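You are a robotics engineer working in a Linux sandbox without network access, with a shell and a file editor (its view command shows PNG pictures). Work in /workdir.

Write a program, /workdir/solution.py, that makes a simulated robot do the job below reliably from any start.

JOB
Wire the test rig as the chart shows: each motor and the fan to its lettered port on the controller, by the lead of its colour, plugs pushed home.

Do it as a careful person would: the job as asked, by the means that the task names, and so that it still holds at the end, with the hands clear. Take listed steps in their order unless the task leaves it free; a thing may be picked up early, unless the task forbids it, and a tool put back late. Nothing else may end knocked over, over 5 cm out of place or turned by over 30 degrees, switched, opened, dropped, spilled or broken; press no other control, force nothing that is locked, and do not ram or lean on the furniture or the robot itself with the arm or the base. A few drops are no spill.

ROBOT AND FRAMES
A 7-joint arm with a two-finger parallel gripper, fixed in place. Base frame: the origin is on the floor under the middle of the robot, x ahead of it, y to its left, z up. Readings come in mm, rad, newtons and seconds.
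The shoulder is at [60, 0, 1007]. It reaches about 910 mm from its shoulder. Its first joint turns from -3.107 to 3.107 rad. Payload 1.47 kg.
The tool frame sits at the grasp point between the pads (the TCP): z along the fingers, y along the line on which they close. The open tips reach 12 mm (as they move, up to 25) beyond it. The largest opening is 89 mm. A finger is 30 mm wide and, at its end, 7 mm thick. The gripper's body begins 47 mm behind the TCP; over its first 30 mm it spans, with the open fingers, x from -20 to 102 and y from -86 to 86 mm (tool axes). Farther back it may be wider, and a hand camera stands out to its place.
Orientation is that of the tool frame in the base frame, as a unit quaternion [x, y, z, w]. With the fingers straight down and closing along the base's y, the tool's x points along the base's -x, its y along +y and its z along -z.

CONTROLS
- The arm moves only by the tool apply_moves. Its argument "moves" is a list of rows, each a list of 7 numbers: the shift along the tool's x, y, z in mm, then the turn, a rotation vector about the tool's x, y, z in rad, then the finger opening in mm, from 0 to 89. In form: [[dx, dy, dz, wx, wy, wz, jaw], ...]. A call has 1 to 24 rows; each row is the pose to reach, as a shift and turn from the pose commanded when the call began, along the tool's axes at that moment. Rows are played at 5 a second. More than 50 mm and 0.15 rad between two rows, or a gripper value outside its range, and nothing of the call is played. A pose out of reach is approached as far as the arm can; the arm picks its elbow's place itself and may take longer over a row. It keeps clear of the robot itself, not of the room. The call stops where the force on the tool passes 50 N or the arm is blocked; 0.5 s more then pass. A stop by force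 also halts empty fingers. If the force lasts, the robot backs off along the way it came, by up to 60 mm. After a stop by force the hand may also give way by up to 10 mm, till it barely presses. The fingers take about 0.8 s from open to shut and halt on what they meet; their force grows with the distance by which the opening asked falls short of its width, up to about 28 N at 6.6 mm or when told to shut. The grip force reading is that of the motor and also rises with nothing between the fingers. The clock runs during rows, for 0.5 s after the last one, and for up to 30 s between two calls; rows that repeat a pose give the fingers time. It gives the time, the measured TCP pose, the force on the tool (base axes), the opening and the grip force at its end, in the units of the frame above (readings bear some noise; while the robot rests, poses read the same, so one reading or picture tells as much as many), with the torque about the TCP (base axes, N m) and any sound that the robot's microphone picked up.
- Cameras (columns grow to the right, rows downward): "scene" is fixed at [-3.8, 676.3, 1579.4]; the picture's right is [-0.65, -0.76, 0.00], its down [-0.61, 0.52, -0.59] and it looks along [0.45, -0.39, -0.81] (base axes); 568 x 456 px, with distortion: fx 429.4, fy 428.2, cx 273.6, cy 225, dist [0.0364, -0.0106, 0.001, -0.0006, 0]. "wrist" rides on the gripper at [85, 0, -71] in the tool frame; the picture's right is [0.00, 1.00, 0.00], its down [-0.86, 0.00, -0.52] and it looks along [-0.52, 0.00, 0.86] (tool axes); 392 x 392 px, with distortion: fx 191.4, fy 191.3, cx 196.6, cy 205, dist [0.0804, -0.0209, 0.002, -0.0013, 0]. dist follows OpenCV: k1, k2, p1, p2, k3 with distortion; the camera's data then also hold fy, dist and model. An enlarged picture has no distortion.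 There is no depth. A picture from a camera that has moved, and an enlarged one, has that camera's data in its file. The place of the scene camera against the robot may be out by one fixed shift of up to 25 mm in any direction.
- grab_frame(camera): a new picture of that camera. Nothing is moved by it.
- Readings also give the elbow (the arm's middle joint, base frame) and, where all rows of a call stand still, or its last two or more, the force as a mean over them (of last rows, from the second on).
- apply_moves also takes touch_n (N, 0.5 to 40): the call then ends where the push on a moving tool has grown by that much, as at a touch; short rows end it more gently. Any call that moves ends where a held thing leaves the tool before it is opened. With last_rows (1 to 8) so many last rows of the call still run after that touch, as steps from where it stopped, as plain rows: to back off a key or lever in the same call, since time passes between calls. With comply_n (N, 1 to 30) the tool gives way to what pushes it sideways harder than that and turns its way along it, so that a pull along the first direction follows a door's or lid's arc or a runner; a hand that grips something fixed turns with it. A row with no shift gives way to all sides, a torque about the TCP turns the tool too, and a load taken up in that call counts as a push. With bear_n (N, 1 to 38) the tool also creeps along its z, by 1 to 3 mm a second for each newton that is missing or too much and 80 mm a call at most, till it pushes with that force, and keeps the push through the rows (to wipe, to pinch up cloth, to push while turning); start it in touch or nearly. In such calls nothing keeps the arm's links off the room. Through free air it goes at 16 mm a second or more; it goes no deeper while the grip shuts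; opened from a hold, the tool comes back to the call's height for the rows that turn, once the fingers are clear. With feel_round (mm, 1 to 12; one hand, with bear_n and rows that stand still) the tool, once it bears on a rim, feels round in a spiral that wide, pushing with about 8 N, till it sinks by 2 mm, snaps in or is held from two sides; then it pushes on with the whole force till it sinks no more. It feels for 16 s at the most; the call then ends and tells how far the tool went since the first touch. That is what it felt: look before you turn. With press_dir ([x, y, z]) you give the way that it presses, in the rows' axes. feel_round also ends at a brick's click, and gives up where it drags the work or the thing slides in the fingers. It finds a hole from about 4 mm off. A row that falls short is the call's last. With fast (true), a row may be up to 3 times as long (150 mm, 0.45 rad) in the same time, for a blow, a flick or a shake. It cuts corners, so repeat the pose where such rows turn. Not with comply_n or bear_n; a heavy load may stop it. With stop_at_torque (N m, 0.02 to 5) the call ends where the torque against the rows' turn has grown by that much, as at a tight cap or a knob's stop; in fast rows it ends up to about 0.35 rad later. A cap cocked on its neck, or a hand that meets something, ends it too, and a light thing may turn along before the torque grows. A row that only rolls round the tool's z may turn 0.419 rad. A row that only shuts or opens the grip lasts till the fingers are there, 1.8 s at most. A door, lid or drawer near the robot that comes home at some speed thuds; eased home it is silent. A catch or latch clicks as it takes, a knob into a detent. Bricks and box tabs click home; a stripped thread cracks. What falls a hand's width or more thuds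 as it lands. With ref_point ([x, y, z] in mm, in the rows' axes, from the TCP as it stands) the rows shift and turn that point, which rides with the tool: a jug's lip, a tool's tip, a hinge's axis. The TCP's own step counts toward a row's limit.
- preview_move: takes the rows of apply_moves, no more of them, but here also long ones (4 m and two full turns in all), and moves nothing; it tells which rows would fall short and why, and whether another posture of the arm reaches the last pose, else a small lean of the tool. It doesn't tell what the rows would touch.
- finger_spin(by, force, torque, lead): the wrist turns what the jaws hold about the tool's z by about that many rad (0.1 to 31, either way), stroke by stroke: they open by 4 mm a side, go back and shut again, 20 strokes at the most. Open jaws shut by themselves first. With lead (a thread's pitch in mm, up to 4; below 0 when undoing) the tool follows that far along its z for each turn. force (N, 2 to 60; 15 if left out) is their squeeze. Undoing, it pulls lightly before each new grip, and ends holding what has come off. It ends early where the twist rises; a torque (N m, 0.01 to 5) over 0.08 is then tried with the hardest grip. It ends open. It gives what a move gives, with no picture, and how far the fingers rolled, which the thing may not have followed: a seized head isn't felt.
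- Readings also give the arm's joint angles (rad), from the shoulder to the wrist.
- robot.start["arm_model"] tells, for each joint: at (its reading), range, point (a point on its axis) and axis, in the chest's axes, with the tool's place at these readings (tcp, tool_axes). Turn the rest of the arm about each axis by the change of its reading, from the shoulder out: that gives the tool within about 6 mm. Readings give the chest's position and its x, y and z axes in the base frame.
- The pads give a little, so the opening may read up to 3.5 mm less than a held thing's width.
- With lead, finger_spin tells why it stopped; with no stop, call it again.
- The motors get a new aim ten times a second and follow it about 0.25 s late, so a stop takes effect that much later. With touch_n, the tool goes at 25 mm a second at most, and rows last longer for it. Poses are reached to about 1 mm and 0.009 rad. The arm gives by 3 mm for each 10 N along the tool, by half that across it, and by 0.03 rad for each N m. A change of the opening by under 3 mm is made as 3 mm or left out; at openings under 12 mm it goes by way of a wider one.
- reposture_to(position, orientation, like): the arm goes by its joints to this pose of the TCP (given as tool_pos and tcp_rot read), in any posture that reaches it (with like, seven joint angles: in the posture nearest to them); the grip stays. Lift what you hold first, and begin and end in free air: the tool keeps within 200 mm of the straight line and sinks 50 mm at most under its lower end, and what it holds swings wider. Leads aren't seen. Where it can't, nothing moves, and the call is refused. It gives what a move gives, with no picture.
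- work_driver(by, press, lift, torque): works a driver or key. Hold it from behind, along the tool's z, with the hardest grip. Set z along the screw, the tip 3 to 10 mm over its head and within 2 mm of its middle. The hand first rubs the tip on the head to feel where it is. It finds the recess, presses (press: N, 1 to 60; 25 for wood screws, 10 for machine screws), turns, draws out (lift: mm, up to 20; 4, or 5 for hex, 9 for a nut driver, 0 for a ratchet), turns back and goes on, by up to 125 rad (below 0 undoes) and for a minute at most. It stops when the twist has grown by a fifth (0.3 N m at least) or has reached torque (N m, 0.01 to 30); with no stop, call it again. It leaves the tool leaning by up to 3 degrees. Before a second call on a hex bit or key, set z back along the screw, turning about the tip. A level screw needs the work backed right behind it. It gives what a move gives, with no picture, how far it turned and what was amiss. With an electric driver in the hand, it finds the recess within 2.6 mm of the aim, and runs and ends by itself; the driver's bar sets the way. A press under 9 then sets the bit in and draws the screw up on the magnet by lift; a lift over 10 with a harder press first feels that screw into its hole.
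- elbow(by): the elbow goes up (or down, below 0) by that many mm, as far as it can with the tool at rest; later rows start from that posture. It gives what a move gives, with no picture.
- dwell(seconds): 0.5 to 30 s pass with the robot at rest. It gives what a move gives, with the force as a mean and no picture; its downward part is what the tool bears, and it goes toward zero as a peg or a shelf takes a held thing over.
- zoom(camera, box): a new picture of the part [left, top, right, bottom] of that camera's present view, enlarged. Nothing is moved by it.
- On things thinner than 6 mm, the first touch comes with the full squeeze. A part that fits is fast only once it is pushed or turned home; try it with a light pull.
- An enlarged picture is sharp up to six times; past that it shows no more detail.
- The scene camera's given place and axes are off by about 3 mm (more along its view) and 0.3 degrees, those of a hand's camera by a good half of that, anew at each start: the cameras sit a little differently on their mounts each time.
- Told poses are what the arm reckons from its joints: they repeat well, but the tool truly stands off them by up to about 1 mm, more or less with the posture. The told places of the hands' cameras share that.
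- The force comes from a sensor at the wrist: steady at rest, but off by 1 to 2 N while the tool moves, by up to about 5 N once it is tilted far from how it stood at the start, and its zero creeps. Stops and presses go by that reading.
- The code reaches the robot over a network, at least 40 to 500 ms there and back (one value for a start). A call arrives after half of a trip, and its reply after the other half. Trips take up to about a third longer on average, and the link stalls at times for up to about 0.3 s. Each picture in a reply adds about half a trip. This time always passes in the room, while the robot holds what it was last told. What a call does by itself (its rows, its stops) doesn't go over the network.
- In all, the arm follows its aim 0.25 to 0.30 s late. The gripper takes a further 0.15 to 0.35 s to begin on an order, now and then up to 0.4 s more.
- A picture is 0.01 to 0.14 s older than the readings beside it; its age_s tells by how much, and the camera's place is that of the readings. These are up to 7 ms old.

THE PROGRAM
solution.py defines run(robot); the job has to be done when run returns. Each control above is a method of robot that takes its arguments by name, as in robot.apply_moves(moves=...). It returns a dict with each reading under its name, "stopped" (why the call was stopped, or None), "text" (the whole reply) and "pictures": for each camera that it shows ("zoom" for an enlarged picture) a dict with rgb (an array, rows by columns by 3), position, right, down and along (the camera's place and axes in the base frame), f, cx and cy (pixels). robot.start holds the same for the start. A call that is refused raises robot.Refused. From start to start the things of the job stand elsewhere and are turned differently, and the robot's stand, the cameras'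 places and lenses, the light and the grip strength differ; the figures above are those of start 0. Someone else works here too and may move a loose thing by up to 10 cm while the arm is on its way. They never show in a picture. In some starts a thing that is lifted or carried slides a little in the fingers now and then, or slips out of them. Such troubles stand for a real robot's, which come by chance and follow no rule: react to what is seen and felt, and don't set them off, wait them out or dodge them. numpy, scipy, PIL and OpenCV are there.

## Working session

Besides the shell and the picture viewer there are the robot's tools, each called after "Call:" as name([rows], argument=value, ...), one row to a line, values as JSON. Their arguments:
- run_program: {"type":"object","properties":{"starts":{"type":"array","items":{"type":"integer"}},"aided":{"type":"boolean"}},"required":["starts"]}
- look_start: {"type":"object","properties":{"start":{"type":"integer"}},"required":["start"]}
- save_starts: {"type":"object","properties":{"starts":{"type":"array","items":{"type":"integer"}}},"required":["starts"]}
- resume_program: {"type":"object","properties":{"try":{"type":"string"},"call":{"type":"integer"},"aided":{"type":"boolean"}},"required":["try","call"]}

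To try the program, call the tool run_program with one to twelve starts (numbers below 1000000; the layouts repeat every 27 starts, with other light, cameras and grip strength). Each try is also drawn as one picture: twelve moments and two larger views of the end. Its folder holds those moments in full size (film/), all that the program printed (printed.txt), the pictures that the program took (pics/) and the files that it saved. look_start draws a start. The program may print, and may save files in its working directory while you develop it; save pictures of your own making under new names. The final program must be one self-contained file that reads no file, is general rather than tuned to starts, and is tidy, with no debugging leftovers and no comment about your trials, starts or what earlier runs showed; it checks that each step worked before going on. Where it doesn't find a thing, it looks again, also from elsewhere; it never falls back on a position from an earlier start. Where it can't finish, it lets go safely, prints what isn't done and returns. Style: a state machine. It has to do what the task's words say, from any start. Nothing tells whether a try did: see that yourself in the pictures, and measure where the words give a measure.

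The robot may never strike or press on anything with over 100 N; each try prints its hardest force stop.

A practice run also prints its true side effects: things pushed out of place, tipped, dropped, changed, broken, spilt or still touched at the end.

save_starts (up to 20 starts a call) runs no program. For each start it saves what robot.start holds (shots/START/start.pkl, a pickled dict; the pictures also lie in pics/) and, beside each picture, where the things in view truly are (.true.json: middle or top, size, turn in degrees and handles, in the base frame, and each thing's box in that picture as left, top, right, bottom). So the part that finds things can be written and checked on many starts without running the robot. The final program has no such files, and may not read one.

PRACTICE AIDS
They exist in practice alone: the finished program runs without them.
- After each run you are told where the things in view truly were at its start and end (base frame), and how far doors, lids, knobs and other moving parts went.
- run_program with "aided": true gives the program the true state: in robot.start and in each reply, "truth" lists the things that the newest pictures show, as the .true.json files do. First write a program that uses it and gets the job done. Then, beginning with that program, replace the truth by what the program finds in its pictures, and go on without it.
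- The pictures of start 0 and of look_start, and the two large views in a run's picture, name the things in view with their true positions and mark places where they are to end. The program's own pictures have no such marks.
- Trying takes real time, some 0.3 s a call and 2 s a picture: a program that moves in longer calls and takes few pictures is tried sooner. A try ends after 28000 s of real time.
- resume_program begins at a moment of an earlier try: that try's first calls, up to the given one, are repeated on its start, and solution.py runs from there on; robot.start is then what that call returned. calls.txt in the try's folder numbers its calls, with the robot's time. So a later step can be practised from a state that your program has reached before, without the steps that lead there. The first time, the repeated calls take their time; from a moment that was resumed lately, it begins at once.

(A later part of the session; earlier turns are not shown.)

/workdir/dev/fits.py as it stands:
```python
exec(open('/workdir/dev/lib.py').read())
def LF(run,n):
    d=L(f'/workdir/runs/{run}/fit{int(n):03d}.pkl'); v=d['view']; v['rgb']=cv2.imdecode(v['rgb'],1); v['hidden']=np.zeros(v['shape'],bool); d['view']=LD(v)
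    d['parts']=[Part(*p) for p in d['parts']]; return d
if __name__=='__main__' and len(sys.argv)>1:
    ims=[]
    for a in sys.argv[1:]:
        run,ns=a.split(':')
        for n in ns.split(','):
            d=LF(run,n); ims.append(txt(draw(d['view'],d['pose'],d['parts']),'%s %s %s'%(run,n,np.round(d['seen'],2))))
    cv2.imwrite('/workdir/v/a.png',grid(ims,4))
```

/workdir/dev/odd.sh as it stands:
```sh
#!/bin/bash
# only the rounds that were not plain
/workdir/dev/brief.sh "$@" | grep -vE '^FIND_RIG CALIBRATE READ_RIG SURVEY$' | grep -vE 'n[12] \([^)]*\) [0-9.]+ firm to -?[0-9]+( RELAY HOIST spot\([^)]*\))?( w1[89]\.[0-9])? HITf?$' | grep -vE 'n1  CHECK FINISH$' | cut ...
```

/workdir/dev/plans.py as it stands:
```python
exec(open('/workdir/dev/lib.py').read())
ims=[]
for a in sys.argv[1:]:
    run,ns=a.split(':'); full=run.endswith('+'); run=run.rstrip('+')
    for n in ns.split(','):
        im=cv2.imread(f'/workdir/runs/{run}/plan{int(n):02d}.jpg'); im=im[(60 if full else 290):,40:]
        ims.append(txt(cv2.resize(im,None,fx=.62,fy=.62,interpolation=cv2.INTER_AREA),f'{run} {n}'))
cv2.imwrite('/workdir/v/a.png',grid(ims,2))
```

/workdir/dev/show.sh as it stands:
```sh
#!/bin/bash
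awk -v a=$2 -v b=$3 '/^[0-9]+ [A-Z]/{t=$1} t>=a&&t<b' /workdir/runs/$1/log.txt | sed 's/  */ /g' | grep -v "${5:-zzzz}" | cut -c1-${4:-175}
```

```bash
cd /workdir; dev/odd.sh $(cd runs; ls -d 032_*) | cut -c1-250
```

```text
== 032_start60
137 03 blue n2 (360 -138 h-18) 0.7 firm to 190 RELAY HOIST spot(320 -100) [fit016 held 0.76] <'the plug does not show between the fingers')> RECOVER PUT_DOWN
231 04 blue n2 (16 -94 h180) 0.6 firm to 80 <'the plug is not where it was')> RECOVER LET_GO
253 05 blue n2 (306 -104 h54) 0.4 firm to 190 HIT [fit023 seat 0.79]
294 06 blue n1 (6 -108 h-162) 5.1 firm to 80 w12.0 PUT_DOWN
335 07 blue n1 (-24 -88 h-174) 5.7 firm to 80 w12.0 PUT_DOWN
365 08 blue n0  UNPLUG <396.4 ['heard: pop']> HOIST spot(-20 -120) HITf
458 09 blue n1 (-30 -130 h-174) 1.5 firm to 80 w12.0 PUT_DOWN
488 10 blue n1 (4 -98 h174) 5.1 firm to 80 w12.0 PUT_DOWN
517 11 red n2 (-296 -34 h168) 3.3 firm to -274 RELAY HOIST spot(-360 -100) PUT_DOWN
607 12 red n2 (100 -104 h12) 0.0 firm to 39 MISSf aim 0.5 felt err [  1.  -15.2   1.1] F [-0.  1. -1.] [(7, 6.8), (11, 6.7), (15, 6.5), (0, 6.6), (5, 6.5), (11, 6.5), (15, 6.2), (-1, 15.2), 't15'] HIT
806 15 yellow n1 (384 -102 h24) 0.7 firm to 275 w12.0 PUT_DOWN
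836 16 yellow n1 (364 -90 h12) 1.3 firm to 275 [fit074 held 0.78] HIT
874 17 white n2 (166 136 h0) 0.0 firm to 365 RELAY HOIST spot(430 -100) PUT_DOWN
1064 20 blue n0  UNPLUG <1094.0 ['heard: pop']> HOIST spot(190 -90) HIT
1154 21 blue n0  UNPLUG <1186.6 ['heard: pop']> HOIST spot(120 -100) HIT
1246 22 blue n1 (108 -108 h162) 0.5 firm to 80 w12.0 PUT_DOWN
1287 23 blue n1 (62 -68 h156) 0.2 firm to 80 w12.0 PUT_DOWN
1321 24 blue n1 (50 -100 h174) 0.8 firm to 80 UNPLUG <1346.2 ['heard: pop']> HOIST spot(110 -100) HIT
1407 25 blue n1 (96 -108 h162) 0.3 firm to 80 w12.0 PUT_DOWN
1444 26 blue n1 (106 -98 h162) 0.5 firm to 80 w12.0 PUT_DOWN
1477 27 blue n0  UNPLUG <1509.0 ['heard: pop']> HOIST spot(200 -100) HIT
1568 28 blue n1 (192 -138 h6) 7.3 firm to 190 w12.0 [fit130 held 0.47] <'the plug does not show between the fingers')> RECOVER PUT_DOWN <1607.1 stopped in row 1: the held thing left the tool; the commanded pose is now> <'stopped in row 1: the held th
1610 29 blue n0  UNPLUG <1639.0 ['heard: pop']> HOIST spot(200 -100) HIT
1698 30 blue n1 (194 -134 h18) 8.6 firm to 190 w12.0 [fit138 held 0.76] PUT_DOWN <1739.1 ["OOR: row 2 (row 2: the arm would meet the robot's body; short by 15.0 m> <'a pose was out of reach')> LET_GO <1740.7 ["OOR: row 1 (row 1: the arm would meet th
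1743 31 blue n0  UNPLUG <1777.1 ['heard: pop']> HOIST spot(50 -100) HIT
== 032_start61
92 01 green n2 (-16 -112 h-0) 0.0 firm to -80 HIT [fit005 seat 0.76]
337 06 red n1 (140 -54 h-0) 1.5 firm to 40 w18.8 MISS aim 0.5  err [ -0.1 -14.6   1.3] F [0. 0. 1.] [(5, 6.7), (8, 5.3), (11, 4.0), (14, 3.4), (16, 3.0), (21, 2.9), (24, 2.6), (0, 14.6), 't14'] MISSf aim 2.5 felt err [ -0.4 -14.5   2.6] F [0. 0. 0.] 
542 08 yellow n1 (360 -110 h12) 0.0 firm to 275 HITf <603.2 [-4. -9.2 -8.6]>
722 10 white n1 (408 -114 h24) 0.0 firm to 365 [fit059 held 0.76] PUT_DOWN
813 12 white n1  CHECK [fit068 seat 0.74] FINISH
== 032_start62
96 02 green n1 (38 -172 h24) 0.6 firm to -80 HIT [fit011 seat 0.79]
176 04 blue n1 (358 -152 h0) 1.7 firm to 190 [fit021 held 0.78] HITf
215 05 red n2 (-264 -30 h174) 2.9 firm to -275 w18.8 PUT_DOWN
380 08 yellow n2 (-150 102 h180) 6.9 weak to -39 RELAY HOIST spot(360 -100) PUT_DOWN
470 09 yellow n2 (-48 -102 h162) 0.0 firm to -39 PUT_DOWN
== 032_start63
64 01 green n2 (-52 -154 h-6) 0.0 firm to -79 HIT [fit005 seat 0.75]
172 04 red n1 (154 -66 h-0) 4.4 firm to 39 PUT_DOWN
425 09 yellow n1 (386 -98 h6) 0.0 firm to 274 w12.0 PUT_DOWN
650 13 white n1  CHECK [fit071 seat 0.76] FINISH
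== 032_start64
82 01 green n2 (-394 -124 h-168) 0.0 firm to -189 RELAY HOIST spot(-320 -100) PUT_DOWN
170 02 green n2 (-22 -100 h-0) 0.0 firm to -79 HIT [fit009 seat 0.76]
610 10 white n2 (-202 160 h180) 1.5 firm to 0 RELAY HOIST spot(430 -100) MISS aim 0.5  err [  0.2 -14.5   0. ] F [ 0.  0. -0.] [(6, 6.1), (9, 5.1), (12, 4.6), (16, 3.7), (18, 2.6), (21, 2.1), (0, 14.5), 't11'] MISS aim 2.5  err [  0.2 -15.3  -0.2] F 
741 11 white n1 (416 -132 h18) 0.0 firm to 364 w11.9 PUT_DOWN
779 12 white n1 (430 -78 h12) 0.0 firm to 364 PUT_DOWN
822 13 white n1 (406 -98 h24) 0.0 firm to 364 PUT_DOWN
904 15 white n1  CHECK [fit081 seat 0.79] FINISH
== 032_start66
89 01 green n2 (-330 -140 h-162) 0.0 firm to -190 RELAY HOIST spot(-300 -110) HIT [fit005 seat 0.78]
== 032_start67
463 08 yellow n1 (370 -120 h12) 0.0 firm to 275 w12.0 PUT_DOWN
673 12 white n1  CHECK [fit066 seat 0.79] FINISH
== 032_start68
529 08 yellow n1 (372 -122 h12) 0.0 firm to 275 w12.0 PUT_DOWN
== 032_start69
513 09 white n2 (254 190 h-0) 0.8 firm to 365 RELAY HOIST spot(430 -100) MISS aim 0.5  err [ -1.  -15.6   0.5] F [ 0.  0. -1.] [(6, 7.4), (9, 5.7), (12, 5.5), (16, 5.3), (21, 4.7), (0, 15.6), 't10'] MISSf aim 2.5 felt err [ -2.1 -14.2   1.4] F [ 0.  
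684 10 white n2 (-50 -108 h150) 0.0 firm to 0 <'the plug is not where it was')> RECOVER LET_GO
808 13 white n1  CHECK [fit072 seat 0.79] FINISH
== 032_start70
265 05 red n2 (162 -62 h0) 0.0 firm to 39 PUT_DOWN
301 06 red n2 (90 -142 h0) 0.8 firm to 39 RELAY w12.1 HOIST <338.3 ['heard: pop']> spot(-360 -100) PUT_DOWN
388 07 red n2  CHECK [fit034 seat 0.00] [fit035 seat 0.00] [fit036 seat 0.00]
401 08 blue n1 (-36 -56 h150) 4.1 firm to 79 PUT_DOWN
470 10 red n2 (-234 -166 h-6) 0.0 firm to 39 HIT [fit053 seat 0.75]
547 12 yellow n2 (-256 130 h174) 0.0 firm to -39 RELAY HOIST spot(360 -100) MISS aim 0.5  err [ -0.2 -14.8  -0.1] F [ 0.  1. -0.] [(5, 6.3), (7, 5.0), (9, 4.5), (13, 3.3), (14, 1.0), (17, 0.8), (21, 0.7), (-1, 14.8), 't10'] HIT
649 13 yellow n1 (372 -114 h12) 0.0 firm to 274 [fit070 held 0.79] HIT
819 16 white n1  CHECK [fit087 seat 0.75] FINISH
== 032_start73
75 01 green n2 (-62 -154 h-6) 0.0 firm to -79 HIT [fit005 seat 0.76]
== 032_start77
679 09 white n2 (-222 224 h180) 0.8 firm to 0 SNAG DRAW_CLEAR
734 10 white n3  PUSH_BACK
766 12 white n2 (-198 262 h150) 9.9 weak to 0 TUG <'the plug is not where it was')> RECOVER LET_GO
809 13 white n2 (-212 292 h144) 11.4 weak to 0 TUG TUG <865.6 [13. 10. -5.5]> PUT_DOWN
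878 14 white n3  PUSH_BACK
1035 17 white n1 (428 -132 h66) 0.0 firm to 365 [fit067 held 0.57] <'the plug does not show between the fingers')> RECOVER PUT_DOWN
1077 18 white n1 (444 -100 h36) 0.0 firm to 365 <'the plug is not where it was')> RECOVER LET_GO
1106 19 white n1 (444 -98 h36) 4.0 firm to 365 w18.7 [fit074 held 0.73] MISSf aim 0.5 felt err [ -0.3 -10.5   1. ] F [0. 0. 1.] [(7, 7.7), (10, 4.2), (11, 4.2), (16, 3.9), (19, 3.7), (21, 3.4), (0, 10.5), 't29'] HITf
```

```bash
cd /workdir; dev/show.sh 032_start60 137 520 175; python3 dev/plans.py 032_start60:3,4,5,6,7,8,9,10
```

```text
137 CHOOSE green
 plan03 blue ['(14.0 -48.0 6.0 h162 u0 r0)', '(360.0 -138.0 6.0 h-18 u0 r0)'] take (360.0 -138.0 6.0 h-18 u0 r0) cost 0.7 firm to 190 RELAY
148 PICK blue
 fit012 look 0.95 (360.3 -138.9 5.2 h-15 u-0 r-0) moved [ 0.5 -0.8 -0.8] intool [ 6.8 2.6 110.4] pitch 4.1 roll -0.3
 fit013 look 0.99 (359.9 -139.3 4.4 h-15 u-0 r0) moved [-0.3 -0.5 -0.7] intool [ 7.4 -0.3 56.9] pitch 3.6 roll -0.1
 fit014 look 1.00 (360.5 -139.0 5.2 h-15 u0 r0) moved [0.6 0.4 0.8] intool [ 9.2 0.6 21.8] pitch 3.7 roll -0.1
 width 17.9 tool (350.3 -135.7 26.3 h-15 u4 r-180)
 fit015 held 0.94 (359.7 -139.3 65.6 h-15 u-0 r0) moved [-0.2 0. -0. ] intool [ 9. -0. 21.8] pitch 3.5 roll -0.4
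165 HOIST blue
173 LAY blue
 spot (320.0 -100.0 6.0 h-0 u0 r0)
213 PAY_OUT blue
216 INSERT blue
 fit016 held 0.76 (81.1 -47.6 62.0 h96 u52 r-8) moved [ 5.6 -0.5 -4.7] intool [14.4 0.5 26.9] pitch -48.9 roll 4.4
 SETBACK Setback('the plug does not show between the fingers') 
218 RECOVER blue
218 PUT_DOWN blue
231 CHOOSE blue
 plan04 blue ['(306.0 -104.0 6.0 h54 u0 r0)', '(16.0 -94.0 6.0 h180 u0 r0)'] take (16.0 -94.0 6.0 h180 u0 r0) cost 0.6 firm to 80 
241 PICK blue
 fit017 look 0.46 (21.6 -95.2 10.6 h174 u-12 r100) moved [-5.6 1.2 4.6] intool [ -1.5 -3. 105.7] pitch 16.5 roll -70.8
 SETBACK Setback('the plug is not where it was') 
248 RECOVER blue
248 LET_GO blue
253 CHOOSE blue
 plan05 blue ['(306.0 -104.0 6.0 h54 u0 r0)', '(14.0 -94.0 6.0 h180 u0 r0)'] take (306.0 -104.0 6.0 h54 u0 r0) cost 0.4 firm to 190 
262 PICK blue
 fit018 look 0.99 (307.7 -102.5 4.2 h54 u0 r-1) moved [ 2.2 -0.5 -1.8] intool [ 6.3 -0.1 113.6] pitch 3.6 roll 0.7
 fit019 look 1.00 (308.0 -103.3 4.5 h54 u-0 r-0) moved [-0.4 -0.8 0.3] intool [ 6.8 0.6 56.8] pitch 4.3 roll 0.2
 fit020 look 1.00 (308.3 -103.0 5.3 h54 u0 r-0) moved [ 0.4 -0.1 0.8] intool [ 8.6 -0.2 21.6] pitch 3.6 roll 0.1
 width 17.9 tool (302.6 -111.2 26.3 h54 u4 r180)
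 fit021 held 0.98 (307.0 -105.2 65.1 h54 u1 r-0) moved [-0.1 -0.1 -0. ] intool [ 8.5 0.1 21.7] pitch 3.3 roll 0.3
280 INSERT blue
 fit022 held 1.00 (190.0 -52.0 70.5 h90 u0 r0) moved [0. 0. 0.] intool [ 8.5 0.1 21.6] pitch 3.2 roll 0.2
 PUSH HIT True blue socket [190.5 -0.3 40.1] aim 0.5 err [-0.6 0.7 -0.6] F [ -1. -11. 0.] [(5, 7.4), (10, 7.2), (8, 4.9), (12, 4.1), (14, 3.1), (11, -0.7), 't7']
289 RELEASE blue
 fit023 seat 0.79 (189.7 -12.3 40.5 h90 u-0 r-0) moved [2.5 0.8 0.4] intool [94.4 -2.9 92.7] pitch 22.1 roll -0.3
294 CHOOSE blue
 plan06 blue ['(6.0 -108.0 6.0 h-162 u0 r0)'] take (6.0 -108.0 6.0 h-162 u0 r0) cost 5.1 firm to 80 
297 PICK blue
 fit024 look 1.00 (8.0 -106.3 8.0 h-160 u0 r89) moved [-2.5 -1. 2. ] intool [ 2.1 -0.6 108.5] pitch 4.1 roll -85.9
 fit025 look 0.89 (7.6 -107.5 6.8 h-160 u3 r90) moved [ 0.9 -1.1 -1. ] intool [ 8.1 -0.1 55.1] pitch -173.0 roll -82.9
 fit026 look 1.00 (8.4 -106.6 7.9 h-160 u0 r90) moved [-1. 1.1 0.5] intool [ 9.7 -0.4 19.9] pitch 6.8 roll -83.2
 width 12.0 tool (19.7 -102.2 26.4 h-160 u7 r180)
 fit027 held 1.00 (9.4 -106.8 68.7 h-161 u0 r90) moved [-0.1 -0.3 0.1] intool [ 9.6 0.1 20.2] pitch 6.8 roll -83.2
326 INSERT blue
326 PUT_DOWN blue
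335 CHOOSE blue
 plan07 blue ['(-24.0 -88.0 6.0 h-174 u0 r0)'] take (-24.0 -88.0 6.0 h-174 u0 r0) cost 5.7 firm to 80 
339 PICK blue
 fit028 look 0.96 (-23.9 -87.5 8.0 h-173 u0 r89) moved [-0.1 -0.5 2. ] intool [ -5.7 -6.4 112.1] pitch 12.1 roll -77.3
 fit029 look 0.73 (-23.3 -87.4 8.1 h-172 u0 r89) moved [-0.7 0.1 -0. ] intool [ 6.4 -0.5 59.2] pitch 3.6 roll -84.9
 fit030 look 0.97 (-22.9 -87.4 7.7 h-173 u0 r90) moved [-0.3 -0.4 0. ] intool [ 9.2 -0.2 22.9] pitch 3.7 roll -83.6
 width 12.0 tool (-12.0 -87.6 29.8 h-172 u4 r175)
 fit031 held 1.00 (-22.2 -88.9 70.1 h-172 u1 r87) moved [-0. 0.2 0.1] intool [ 9.2 0.1 22.8] pitch 3.3 roll -86.2
355 INSERT blue
355 PUT_DOWN blue
365 CHOOSE blue
 plan08 blue []
384 UNPLUG blue
 fit032 seat 0.95 (190.6 -11.5 40.8 h91 u-0 r-0) moved [ 3.3 -0.1 0.7] intool [94.3 -0.4 92.6] pitch 22.0 roll -0.3
 width 17.9 tool (190.6 -22.4 60.3 h90 u6 r180)
 !! 396.4 None ['heard: pop']
 fit033 held 0.94 (191.6 -50.6 69.4 h90 u1 r-1) moved [ 0.8 -0.3 -1.1] intool [ 9.6 0.2 21.6] pitch 4.2 roll 0.7
398 HOIST blue
406 LAY blue
 spot (-20.0 -120.0 6.0 h180 u0 r0)
440 PAY_OUT blue
443 INSERT blue
 fit034 held 0.99 (189.9 -52.5 69.2 h90 u-0 r0) moved [-0.1 -0. -0.1] intool [ 9.5 0.2 21.7] pitch 4.3 roll 0.6
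 PUSH HIT True blue socket [190.5 -0.3 40.1] aim 0.5 felt err [-0.5 0.9 -0.1] F [-0. -1. -0.] [(3, 7.4), (8, 7.1), (12, 6.6), (1, -0.9), 't8']
454 RELEASE blue
 fit035 seat 1.00 (190.0 -11.8 40.7 h90 u-0 r0) moved [3. 0.5 0.6] intool [93.9 -1. 92.3] pitch 22.0 roll -0.1
458 CHOOSE blue
 plan09 blue ['(-30.0 -130.0 6.0 h-174 u0 r0)'] take (-30.0 -130.0 6.0 h-174 u0 r0) cost 1.5 firm to 80 
462 PICK blue
 fit036 look 0.99 (-29.6 -129.3 8.0 h-177 u0 r90) moved [-0.5 -0.6 2. ] intool [ 3.6 -0.8 108.8] pitch 4.2 roll -85.8
 fit037 look 1.00 (-29.3 -129.6 7.6 h-177 u0 r90) moved [-0.3 -0.4 -0.3] intool [ 7.6 -0.6 53.5] pitch 3.7 roll -86.3
 fit038 look 1.00 (-29.3 -129.4 8.0 h-177 u1 r90) moved [0. 0.4 0.2] intool [ 9.2 -0.6 18.8] pitch 3.7 roll -86.3
 width 12.0 tool (-18.8 -128.4 26.1 h-177 u4 r180)
 fit039 held 1.00 (-28.5 -129.5 68.1 h-177 u1 r90) moved [ 0. -0.1 0.2] intool [ 9.2 0.2 18.9] pitch 3.6 roll -86.4
479 INSERT blue
479 PUT_DOWN blue
488 CHOOSE blue
 plan10 blue ['(4.0 -98.0 6.0 h174 u0 r0)'] take (4.0 -98.0 6.0 h174 u0 r0) cost 5.1 firm to 80 
491 PICK blue
 fit040 look 0.98 (4.5 -97.8 7.7 h175 u0 r91) moved [-0.5 -0.3 1.7] intool [ 4.2 -1.8 109.3] pitch 4.1 roll -85.7
 fit041 look 1.00 (4.5 -97.6 7.6 h175 u0 r91) moved [-0. -0.2 0.1] intool [ 7.4 0.1 54.1] pitch 4.0 roll -85.8
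 fit042 look 1.00 (4.1 -97.8 7.7 h175 u1 r91) moved [ 0.4 0.1 -0.1] intool [ 9.2 -0.5 18.5] pitch 3.4 roll -86.3
 width 12.0 tool (14.6 -98.1 25.5 h175 u4 r180)
 fit043 held 0.98 (5.9 -97.6 69.1 h175 u1 r91) moved [ 0.2 -0.3 0.3] intool [ 9.3 0.3 18.9] pitch 3.4 roll -86.5
508 INSERT blue
508 PUT_DOWN blue
517 CHOOSE blue
 plan11 red ['(-296.0 -34.0 6.0 h168 u0 r0)', '(212.0 -60.0 6.0 h0 u0 r0)'] take (-296.0 -34.0 6.0 h168 u0 r0) cost 3.3 firm to -274 RELAY
```

View /workdir/v/a.png

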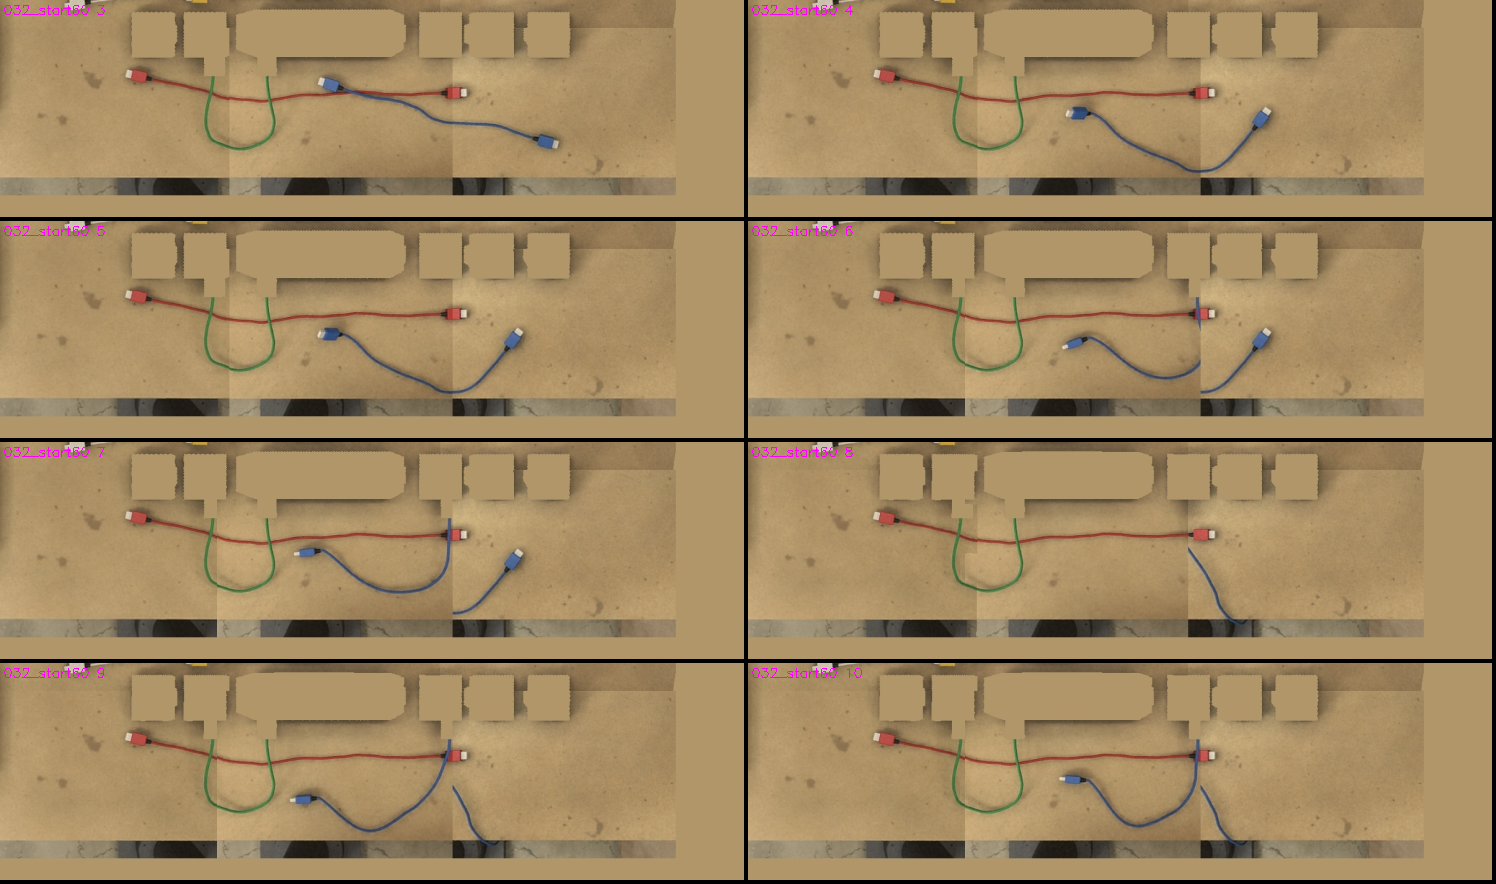

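```bash
cd /workdir; dev/show.sh 032_start60 1064 1900 150 | grep -v "look\|PUSH\|RELEASE\|PAY_OUT\|seat" | head -150; python3 dev/plans.py 032_start60:20,21,22,23,24,25,26,27,28,29,30,31
```

```text
1064 CHOOSE white
 plan20 blue []
1082 UNPLUG blue
 width 17.9 tool (190.6 -22.8 60.1 h90 u6 r180)
 !! 1094.0 None ['heard: pop']
 fit095 held 1.00 (190.6 -51.0 69.6 h90 u1 r-1) moved [ 1.1 -0.2 -0.9] intool [ 9.8 0.2 21.5] pitch 4.7 roll 1.0
1095 HOIST blue
1103 LAY blue
 spot (190.0 -90.0 6.0 h-0 u0 r0)
1140 INSERT blue
 fit096 held 1.00 (80.0 -51.7 68.7 h90 u6 r1) moved [ 0. 0.1 -0. ] intool [ 9.9 0.1 21.5] pitch -1.0 roll 0.4
1154 CHOOSE blue
 plan21 blue []
1175 UNPLUG blue
 width 17.9 tool (79.6 -22.0 59.5 h90 u6 r-180)
 !! 1186.6 None ['heard: pop']
 fit099 held 0.99 (79.8 -51.0 69.7 h90 u-0 r-0) moved [-0. -0.1 -0.8] intool [ 8.8 0.1 21.3] pitch 6.1 roll 0.0
1187 HOIST blue
1195 LAY blue
 spot (120.0 -100.0 6.0 h180 u0 r0)
1232 INSERT blue
 fit100 held 0.96 (190.1 -52.7 68.5 h90 u-4 r-0) moved [ 0.1 -0.1 -0.9] intool [ 8.8 0.2 22.1] pitch 10.4 roll 0.3
1246 CHOOSE blue
 plan22 blue ['(108.0 -108.0 6.0 h162 u0 r0)'] take (108.0 -108.0 6.0 h162 u0 r0) cost 0.5 firm to 80 
1249 PICK blue
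 width 12.0 tool (117.8 -110.5 26.5 h159 u7 r180)
 fit105 held 1.00 (108.5 -108.1 67.8 h159 u0 r90) moved [ 0.1 -0.7 0.1] intool [ 9.1 0.1 20.6] pitch 6.8 roll -83.2
1278 INSERT blue
1278 PUT_DOWN blue
1287 CHOOSE blue
 plan23 blue ['(62.0 -68.0 6.0 h156 u0 r0)'] take (62.0 -68.0 6.0 h156 u0 r0) cost 0.2 firm to 80 
1291 PICK blue
 width 12.0 tool (69.5 -71.9 25.8 h153 u4 r-180)
 fit109 held 0.84 (60.3 -68.4 62.8 h152 u39 r90) moved [ 3.3 -4.3 0.1] intool [10.9 0. 23.3] pitch -35.6 roll -54.4
1309 INSERT blue
1309 PUT_DOWN blue
1321 CHOOSE blue
 plan24 blue ['(50.0 -100.0 6.0 h174 u0 r0)'] take (50.0 -100.0 6.0 h174 u0 r0) cost 0.8 firm to 80 
1325 PICK blue
1332 UNPLUG blue
 width 17.9 tool (190.6 -23.0 59.9 h90 u6 r180)
 !! 1346.2 None ['heard: pop']
 fit112 held 1.00 (190.7 -50.7 70.0 h90 u-1 r0) moved [ 0.7 -0.1 -0.4] intool [ 9.5 0.1 20.9] pitch 7.0 roll -0.1
1347 HOIST blue
1355 LAY blue
 spot (110.0 -100.0 6.0 h180 u0 r0)
1392 INSERT blue
 fit113 held 0.97 (190.4 -53.3 69.4 h90 u8 r-0) moved [ 0.1 -0.1 -0.3] intool [ 9.6 0.2 21.2] pitch -0.2 roll 0.1
1407 CHOOSE blue
 plan25 blue ['(96.0 -108.0 6.0 h162 u0 r0)'] take (96.0 -108.0 6.0 h162 u0 r0) cost 0.3 firm to 80 
1412 PICK blue
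 width 12.0 tool (85.7 -100.7 26.2 h-26 u4 r180)
 fit118 held 0.82 (94.5 -106.4 66.0 h152 u1 r88) moved [-0.2 -0.6 -0.4] intool [10.4 0.4 19.5] pitch -174.5 roll -84.3
1434 INSERT blue
1434 PUT_DOWN blue
1444 CHOOSE blue
 plan26 blue ['(106.0 -98.0 6.0 h162 u0 r0)'] take (106.0 -98.0 6.0 h162 u0 r0) cost 0.5 firm to 80 
1448 PICK blue
 width 12.0 tool (114.8 -99.7 25.7 h162 u4 r-180)
 fit122 held 0.98 (105.8 -97.5 68.4 h161 u0 r91) moved [-0. -0.2 0.1] intool [ 9.3 0.1 18.8] pitch 3.8 roll -86.0
1466 INSERT blue
1466 PUT_DOWN blue
1477 CHOOSE blue
 plan27 blue []
1497 UNPLUG blue
 width 17.9 tool (189.8 -23.0 60.0 h90 u6 r180)
 !! 1509.0 None ['heard: pop']
 fit124 held 0.99 (190.1 -51.7 69.7 h89 u0 r0) moved [ 0.6 -0.1 -0.8] intool [ 9.4 0.1 21.3] pitch 5.7 roll -0.3
1510 HOIST blue
1518 LAY blue
 spot (200.0 -100.0 6.0 h-0 u0 r0)
1555 INSERT blue
 fit125 held 1.00 (79.9 -52.0 68.8 h90 u0 r0) moved [-0.1 0. -0.1] intool [ 9.3 0.1 21.4] pitch 5.7 roll -0.4
1568 CHOOSE blue
 plan28 blue ['(192.0 -138.0 6.0 h6 u0 r0)'] take (192.0 -138.0 6.0 h6 u0 r0) cost 7.3 firm to 190 
1576 PICK blue
 width 12.0 tool (179.1 -137.6 30.4 h13 u6 r175)
 fit130 held 0.47 (193.0 -134.9 68.1 h4 u-32 r83) moved [ 3.5 -2.4 -0.6] intool [12.3 -0.5 26.5] pitch 38.4 roll -51.7
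 SETBACK Setback('the plug does not show between the fingers') 
1605 RECOVER blue
1605 PUT_DOWN blue
 !! 1607.1 stopped in row 1: the held thing left the tool; the commanded pose is now the measured one []
 SETBACK Setback('stopped in row 1: the held thing left the tool; the commanded pose is now the measured one') 
1607 LET_GO blue
1610 CHOOSE blue
 plan29 blue []
1626 UNPLUG blue
 width 17.9 tool (79.9 -22.3 59.4 h90 u6 r180)
 !! 1639.0 None ['heard: pop']
 fit132 held 1.00 (79.9 -52.3 69.2 h90 u-1 r-0) moved [-0.7 -0.2 0.2] intool [ 8.2 0.2 20.1] pitch 7.0 roll 0.1
1640 HOIST blue
1648 LAY blue
 spot (200.0 -100.0 6.0 h-0 u0 r0)
1685 INSERT blue
 fit133 held 1.00 (80.9 -51.7 69.4 h90 u-0 r0) moved [-0.1 0.1 -0.1] intool [ 8.1 0.1 20.3] pitch 7.2 roll -0.1
1698 CHOOSE blue
 plan30 blue ['(194.0 -134.0 6.0 h18 u0 r0)'] take (194.0 -134.0 6.0 h18 u0 r0) cost 8.6 firm to 190 
1706 PICK blue
 width 12.0 tool (193.8 -133.6 28.3 h-168 u20 r180)
 fit138 held 0.76 (196.4 -132.6 65.6 h12 u0 r89) moved [-0.6 -0.4 -0.4] intool [-4.4 0.4 20.7] pitch -159.7 roll -69.6
1729 INSERT blue
1729 PUT_DOWN blue
 !! 1739.1 None ["out of reach, approached as far as the arm can: row 2 (row 2: the arm would meet the robot's body; short by 15.0 mm and 0.0 rad)"]
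 SETBACK Setback('a pose was out of reach') 
1739 LET_GO blue
 !! 1740.7 None ["out of reach, approached as far as the arm can: row 1 (row 1: the arm would meet the robot's body; short by 15.0 mm and 0.0 rad)"]
 !! 1743.4 None ['out of reach, approached as far as the arm can: row 7 (row 7: joint 5 at its end (1 is at the shoulder); short by 12.0 mm and 0.122 
1743 CHOOSE blue
 plan31 blue []
1764 UNPLUG blue
 width 17.9 tool (76.9 -24.2 58.6 h90 u6 r180)
 !! 1777.1 None ['heard: pop']
 fit140 held 0.92 (76.8 -53.7 69.1 h86 u-1 r5) moved [-0.3 0.6 0.1] intool [ 8.7 -0.6 20.3] pitch 6.8 roll -4.3
1778 HOIST blue
1786 LAY blue
 spot (50.0 -100.0 6.0 h180 u0 r0)
1823 INSERT blue
 fit141 held 0.96 (190.6 -52.5 70.4 h92 u2 r-3) moved [ 0. -0.5 -0.1] intool [ 8.7 -0.1 20.4] pitch 4.8 roll -1.4
1837 CHOOSE blue
 plan32 blue ['(50.0 -100.0 6.0 h180 u0 r0)']
1837 CHECK blue
1855 FINISH white
```

View /workdir/v/a.png

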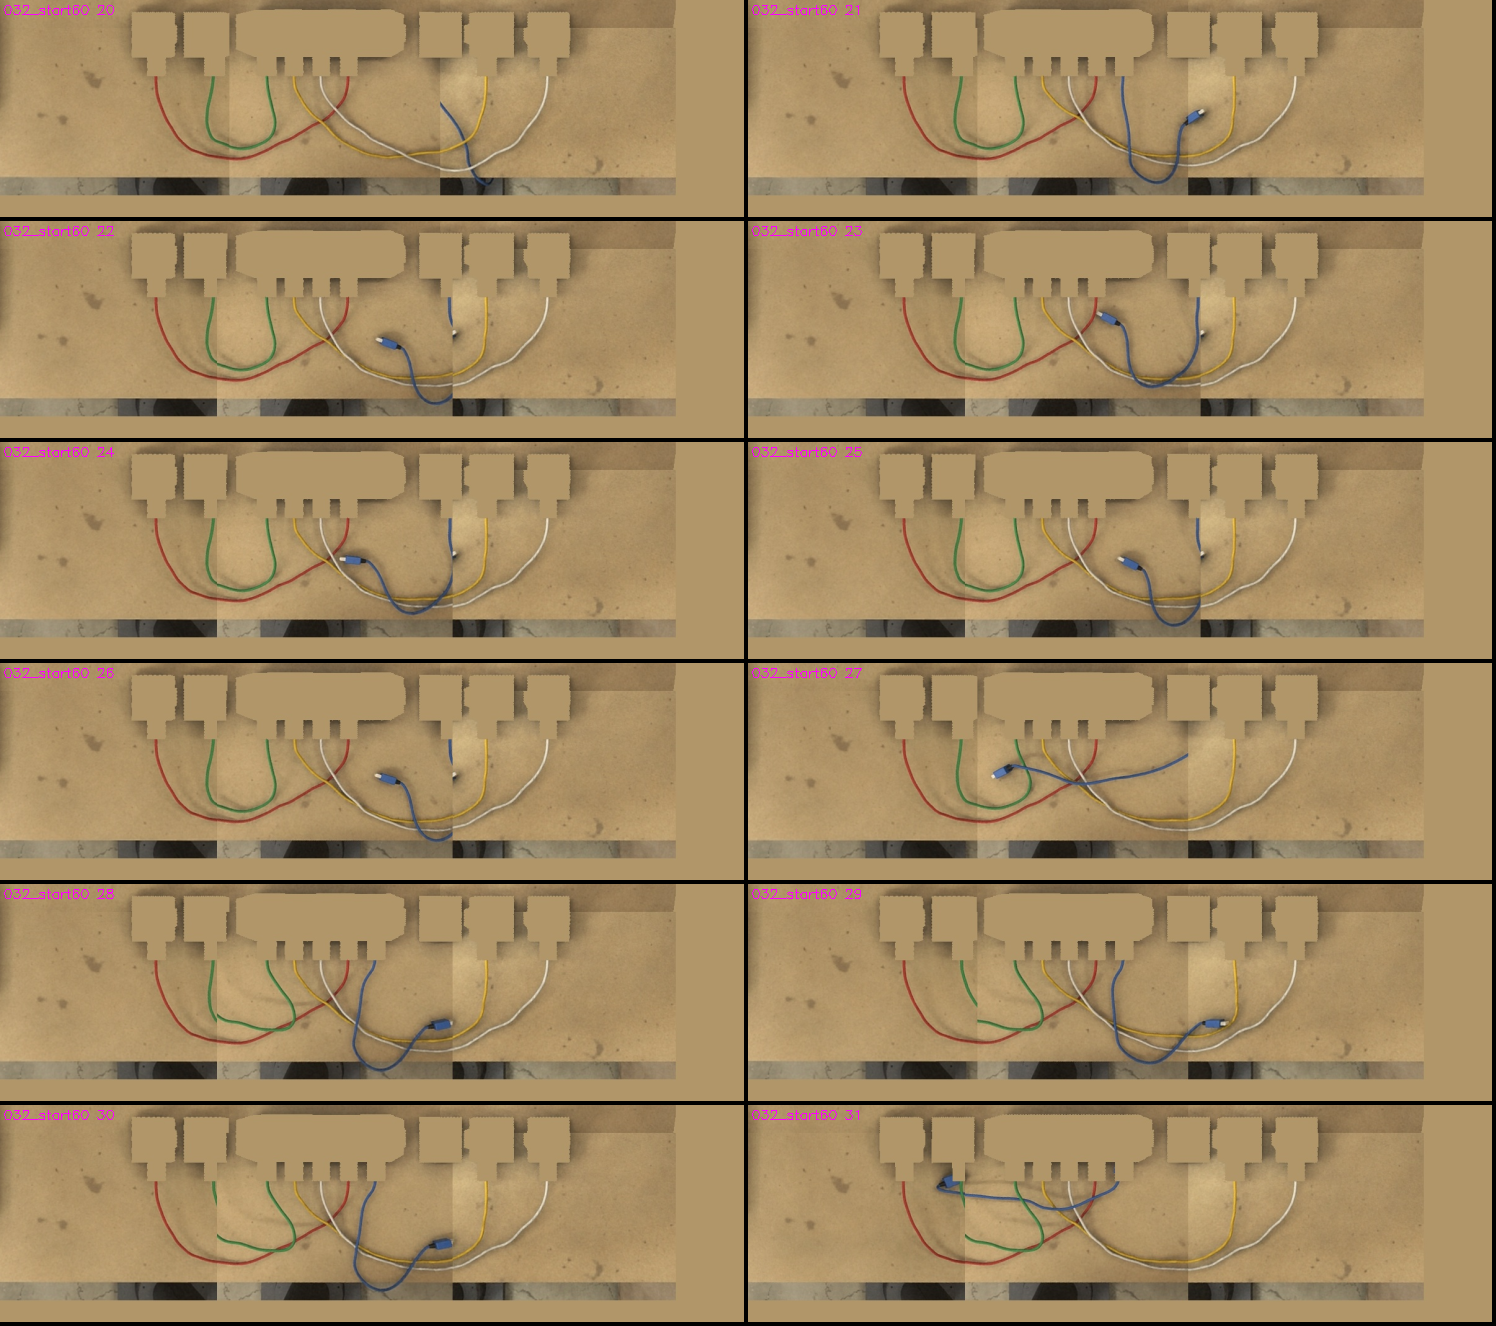

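```bash
cd /workdir; python3 dev/fits.py 032_start60:14,15,16,17,18,24,28,36,102,119,127,135; ls runs/032_start60/film runs/032_start60/pics | head -30; ls runs/032_start60/pics | wc -l
```

```text
runs/032_start60/film:
00_0s.png
01_43s.png
02_96s.png
03_168s.png
04_266s.png
05_417s.png
06_613s.png
07_764s.png
08_946s.png
09_1232s.png
10_1524s.png
11_1857s.png

runs/032_start60/pics:
000_scene.json
000_scene.png
000_wrist.json
000_wrist.png
001_scene.json
001_scene.png
004_wrist.json
004_wrist.png
007_zoom.json
007_zoom.png
009_zoom.json
009_zoom.png
012_zoom.json
012_zoom.png
014_zoom.json
542
```

View /workdir/v/a.png

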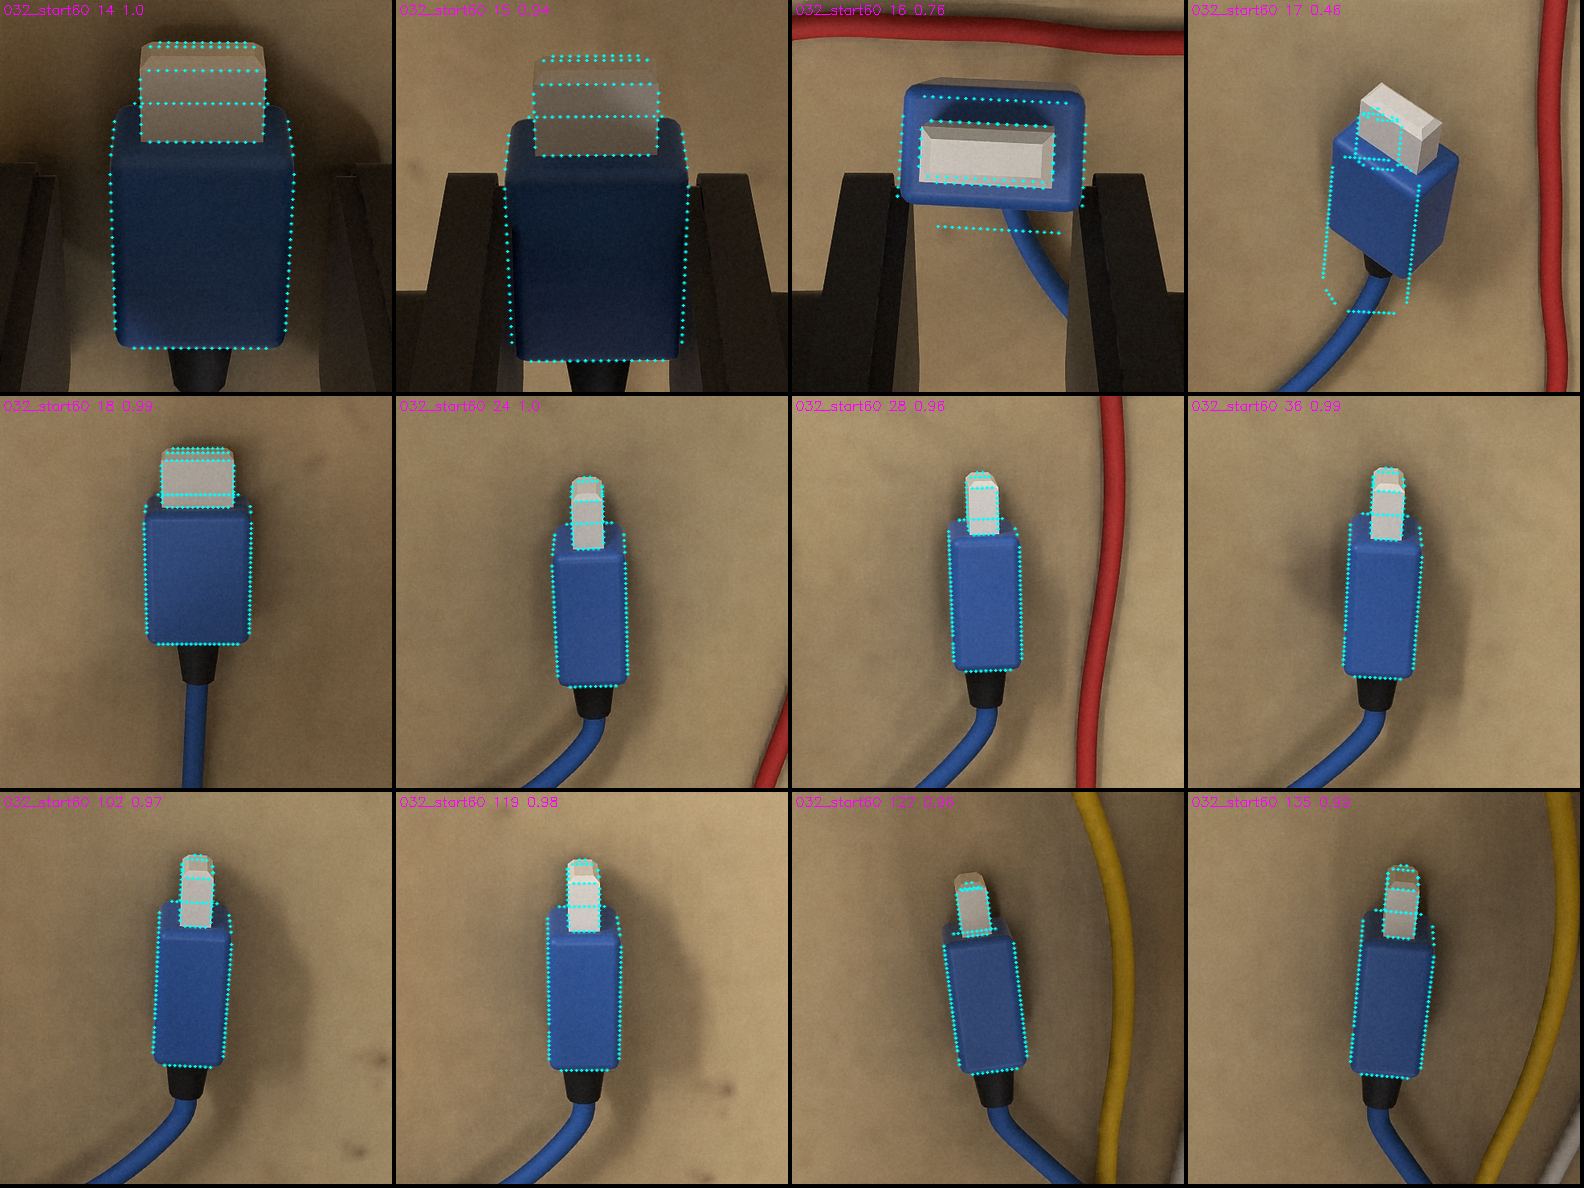

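View /workdir/runs/032_start60/film.png

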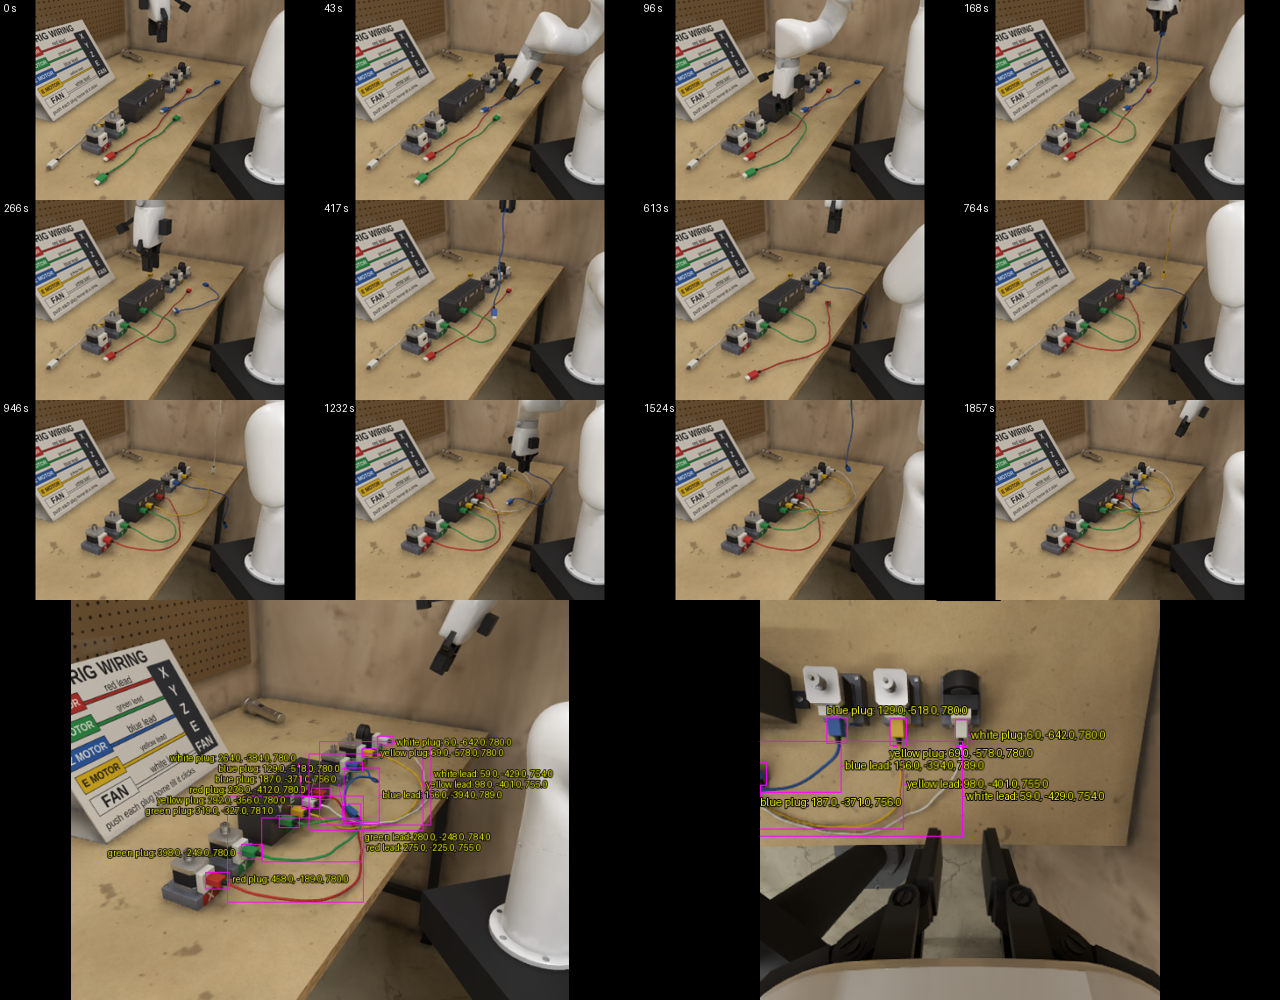

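```bash
cd /workdir; awk '$0 ~ /./' runs/032_start60/calls.txt | sed -n 95,135p | cut -c1-170; ls dev; cat dev/rt.py
```

```text
95 104.1 s zoom
96 106.3 s reposture_to
97 106.4 s zoom
98 109.4 s reposture_to
99 113.6 s apply_moves
100 113.7 s zoom
101 115.2 s apply_moves
102 115.3 s zoom
103 116.6 s apply_moves
104 117.8 s apply_moves
105 119.5 s apply_moves
106 120.4 s apply_moves
107 120.5 s zoom
108 122.1 s apply_moves
109 123.2 s apply_moves
110 123.3 s zoom
111 126.7 s apply_moves
112 126.8 s zoom
113 128.2 s apply_moves
114 129.4 s apply_moves
115 130.2 s apply_moves
116 131.3 s apply_moves
117 132.1 s apply_moves
118 132.9 s apply_moves
119 133.7 s apply_moves
120 135.0 s apply_moves
121 136.0 s apply_moves
122 137.4 s apply_moves
123 137.5 s zoom
124 139.0 s apply_moves
125 142.2 s reposture_to
126 142.3 s zoom
127 145.0 s reposture_to
128 145.1 s zoom
129 147.6 s reposture_to
130 147.7 s zoom
131 150.4 s reposture_to
132 155.2 s apply_moves
133 155.3 s zoom
134 156.7 s apply_moves
135 156.8 s zoom
base.py
brief.sh
build.sh
e1.py
e2.py
e3.py
e4.py
e5.py
e6.py
e7.py
e8.py
ed.py
fits.py
jplot.py
kin.py
lib.py
mont.py
odd.sh
plans.py
pstat.py
rect.py
rigs.pkl
rigs_true.pkl
rt.py
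show.sh
t.py
t_bench.py
t_edge.py
t_face.py
t_grasp.py
t_held.py
t_lean.py
t_rig.py
t_seat.py
t_sign.py
t_sign2.py
t_sign3.py
t_snag.py
t_view.py
trace.py
x_land.py
x_pull.py
x_push.py
x_roll.py
x_snag.py
x_white.py
import pickle
_log=open('log.txt','w',buffering=1)
def log(*a): print(*a,file=_log)
np.set_printoptions(suppress=True,precision=2,linewidth=200)
def dump(view):
    d=dict(view.__dict__); d['rgb']=d['rgb'].astype(np.uint8); return d
def save(name,obj): pickle.dump(obj,open(name+'.pkl','wb'))
def J(a,tag=''): log(tag,'t',a.reply['time'],'q',a.reply['joint angles'],'strain',np.round(a.strain(a.pose),2),'err',np.round(a.measured[:3,3]-a.pose[:3,3],1),'F',a.force,'w',a.width)
```

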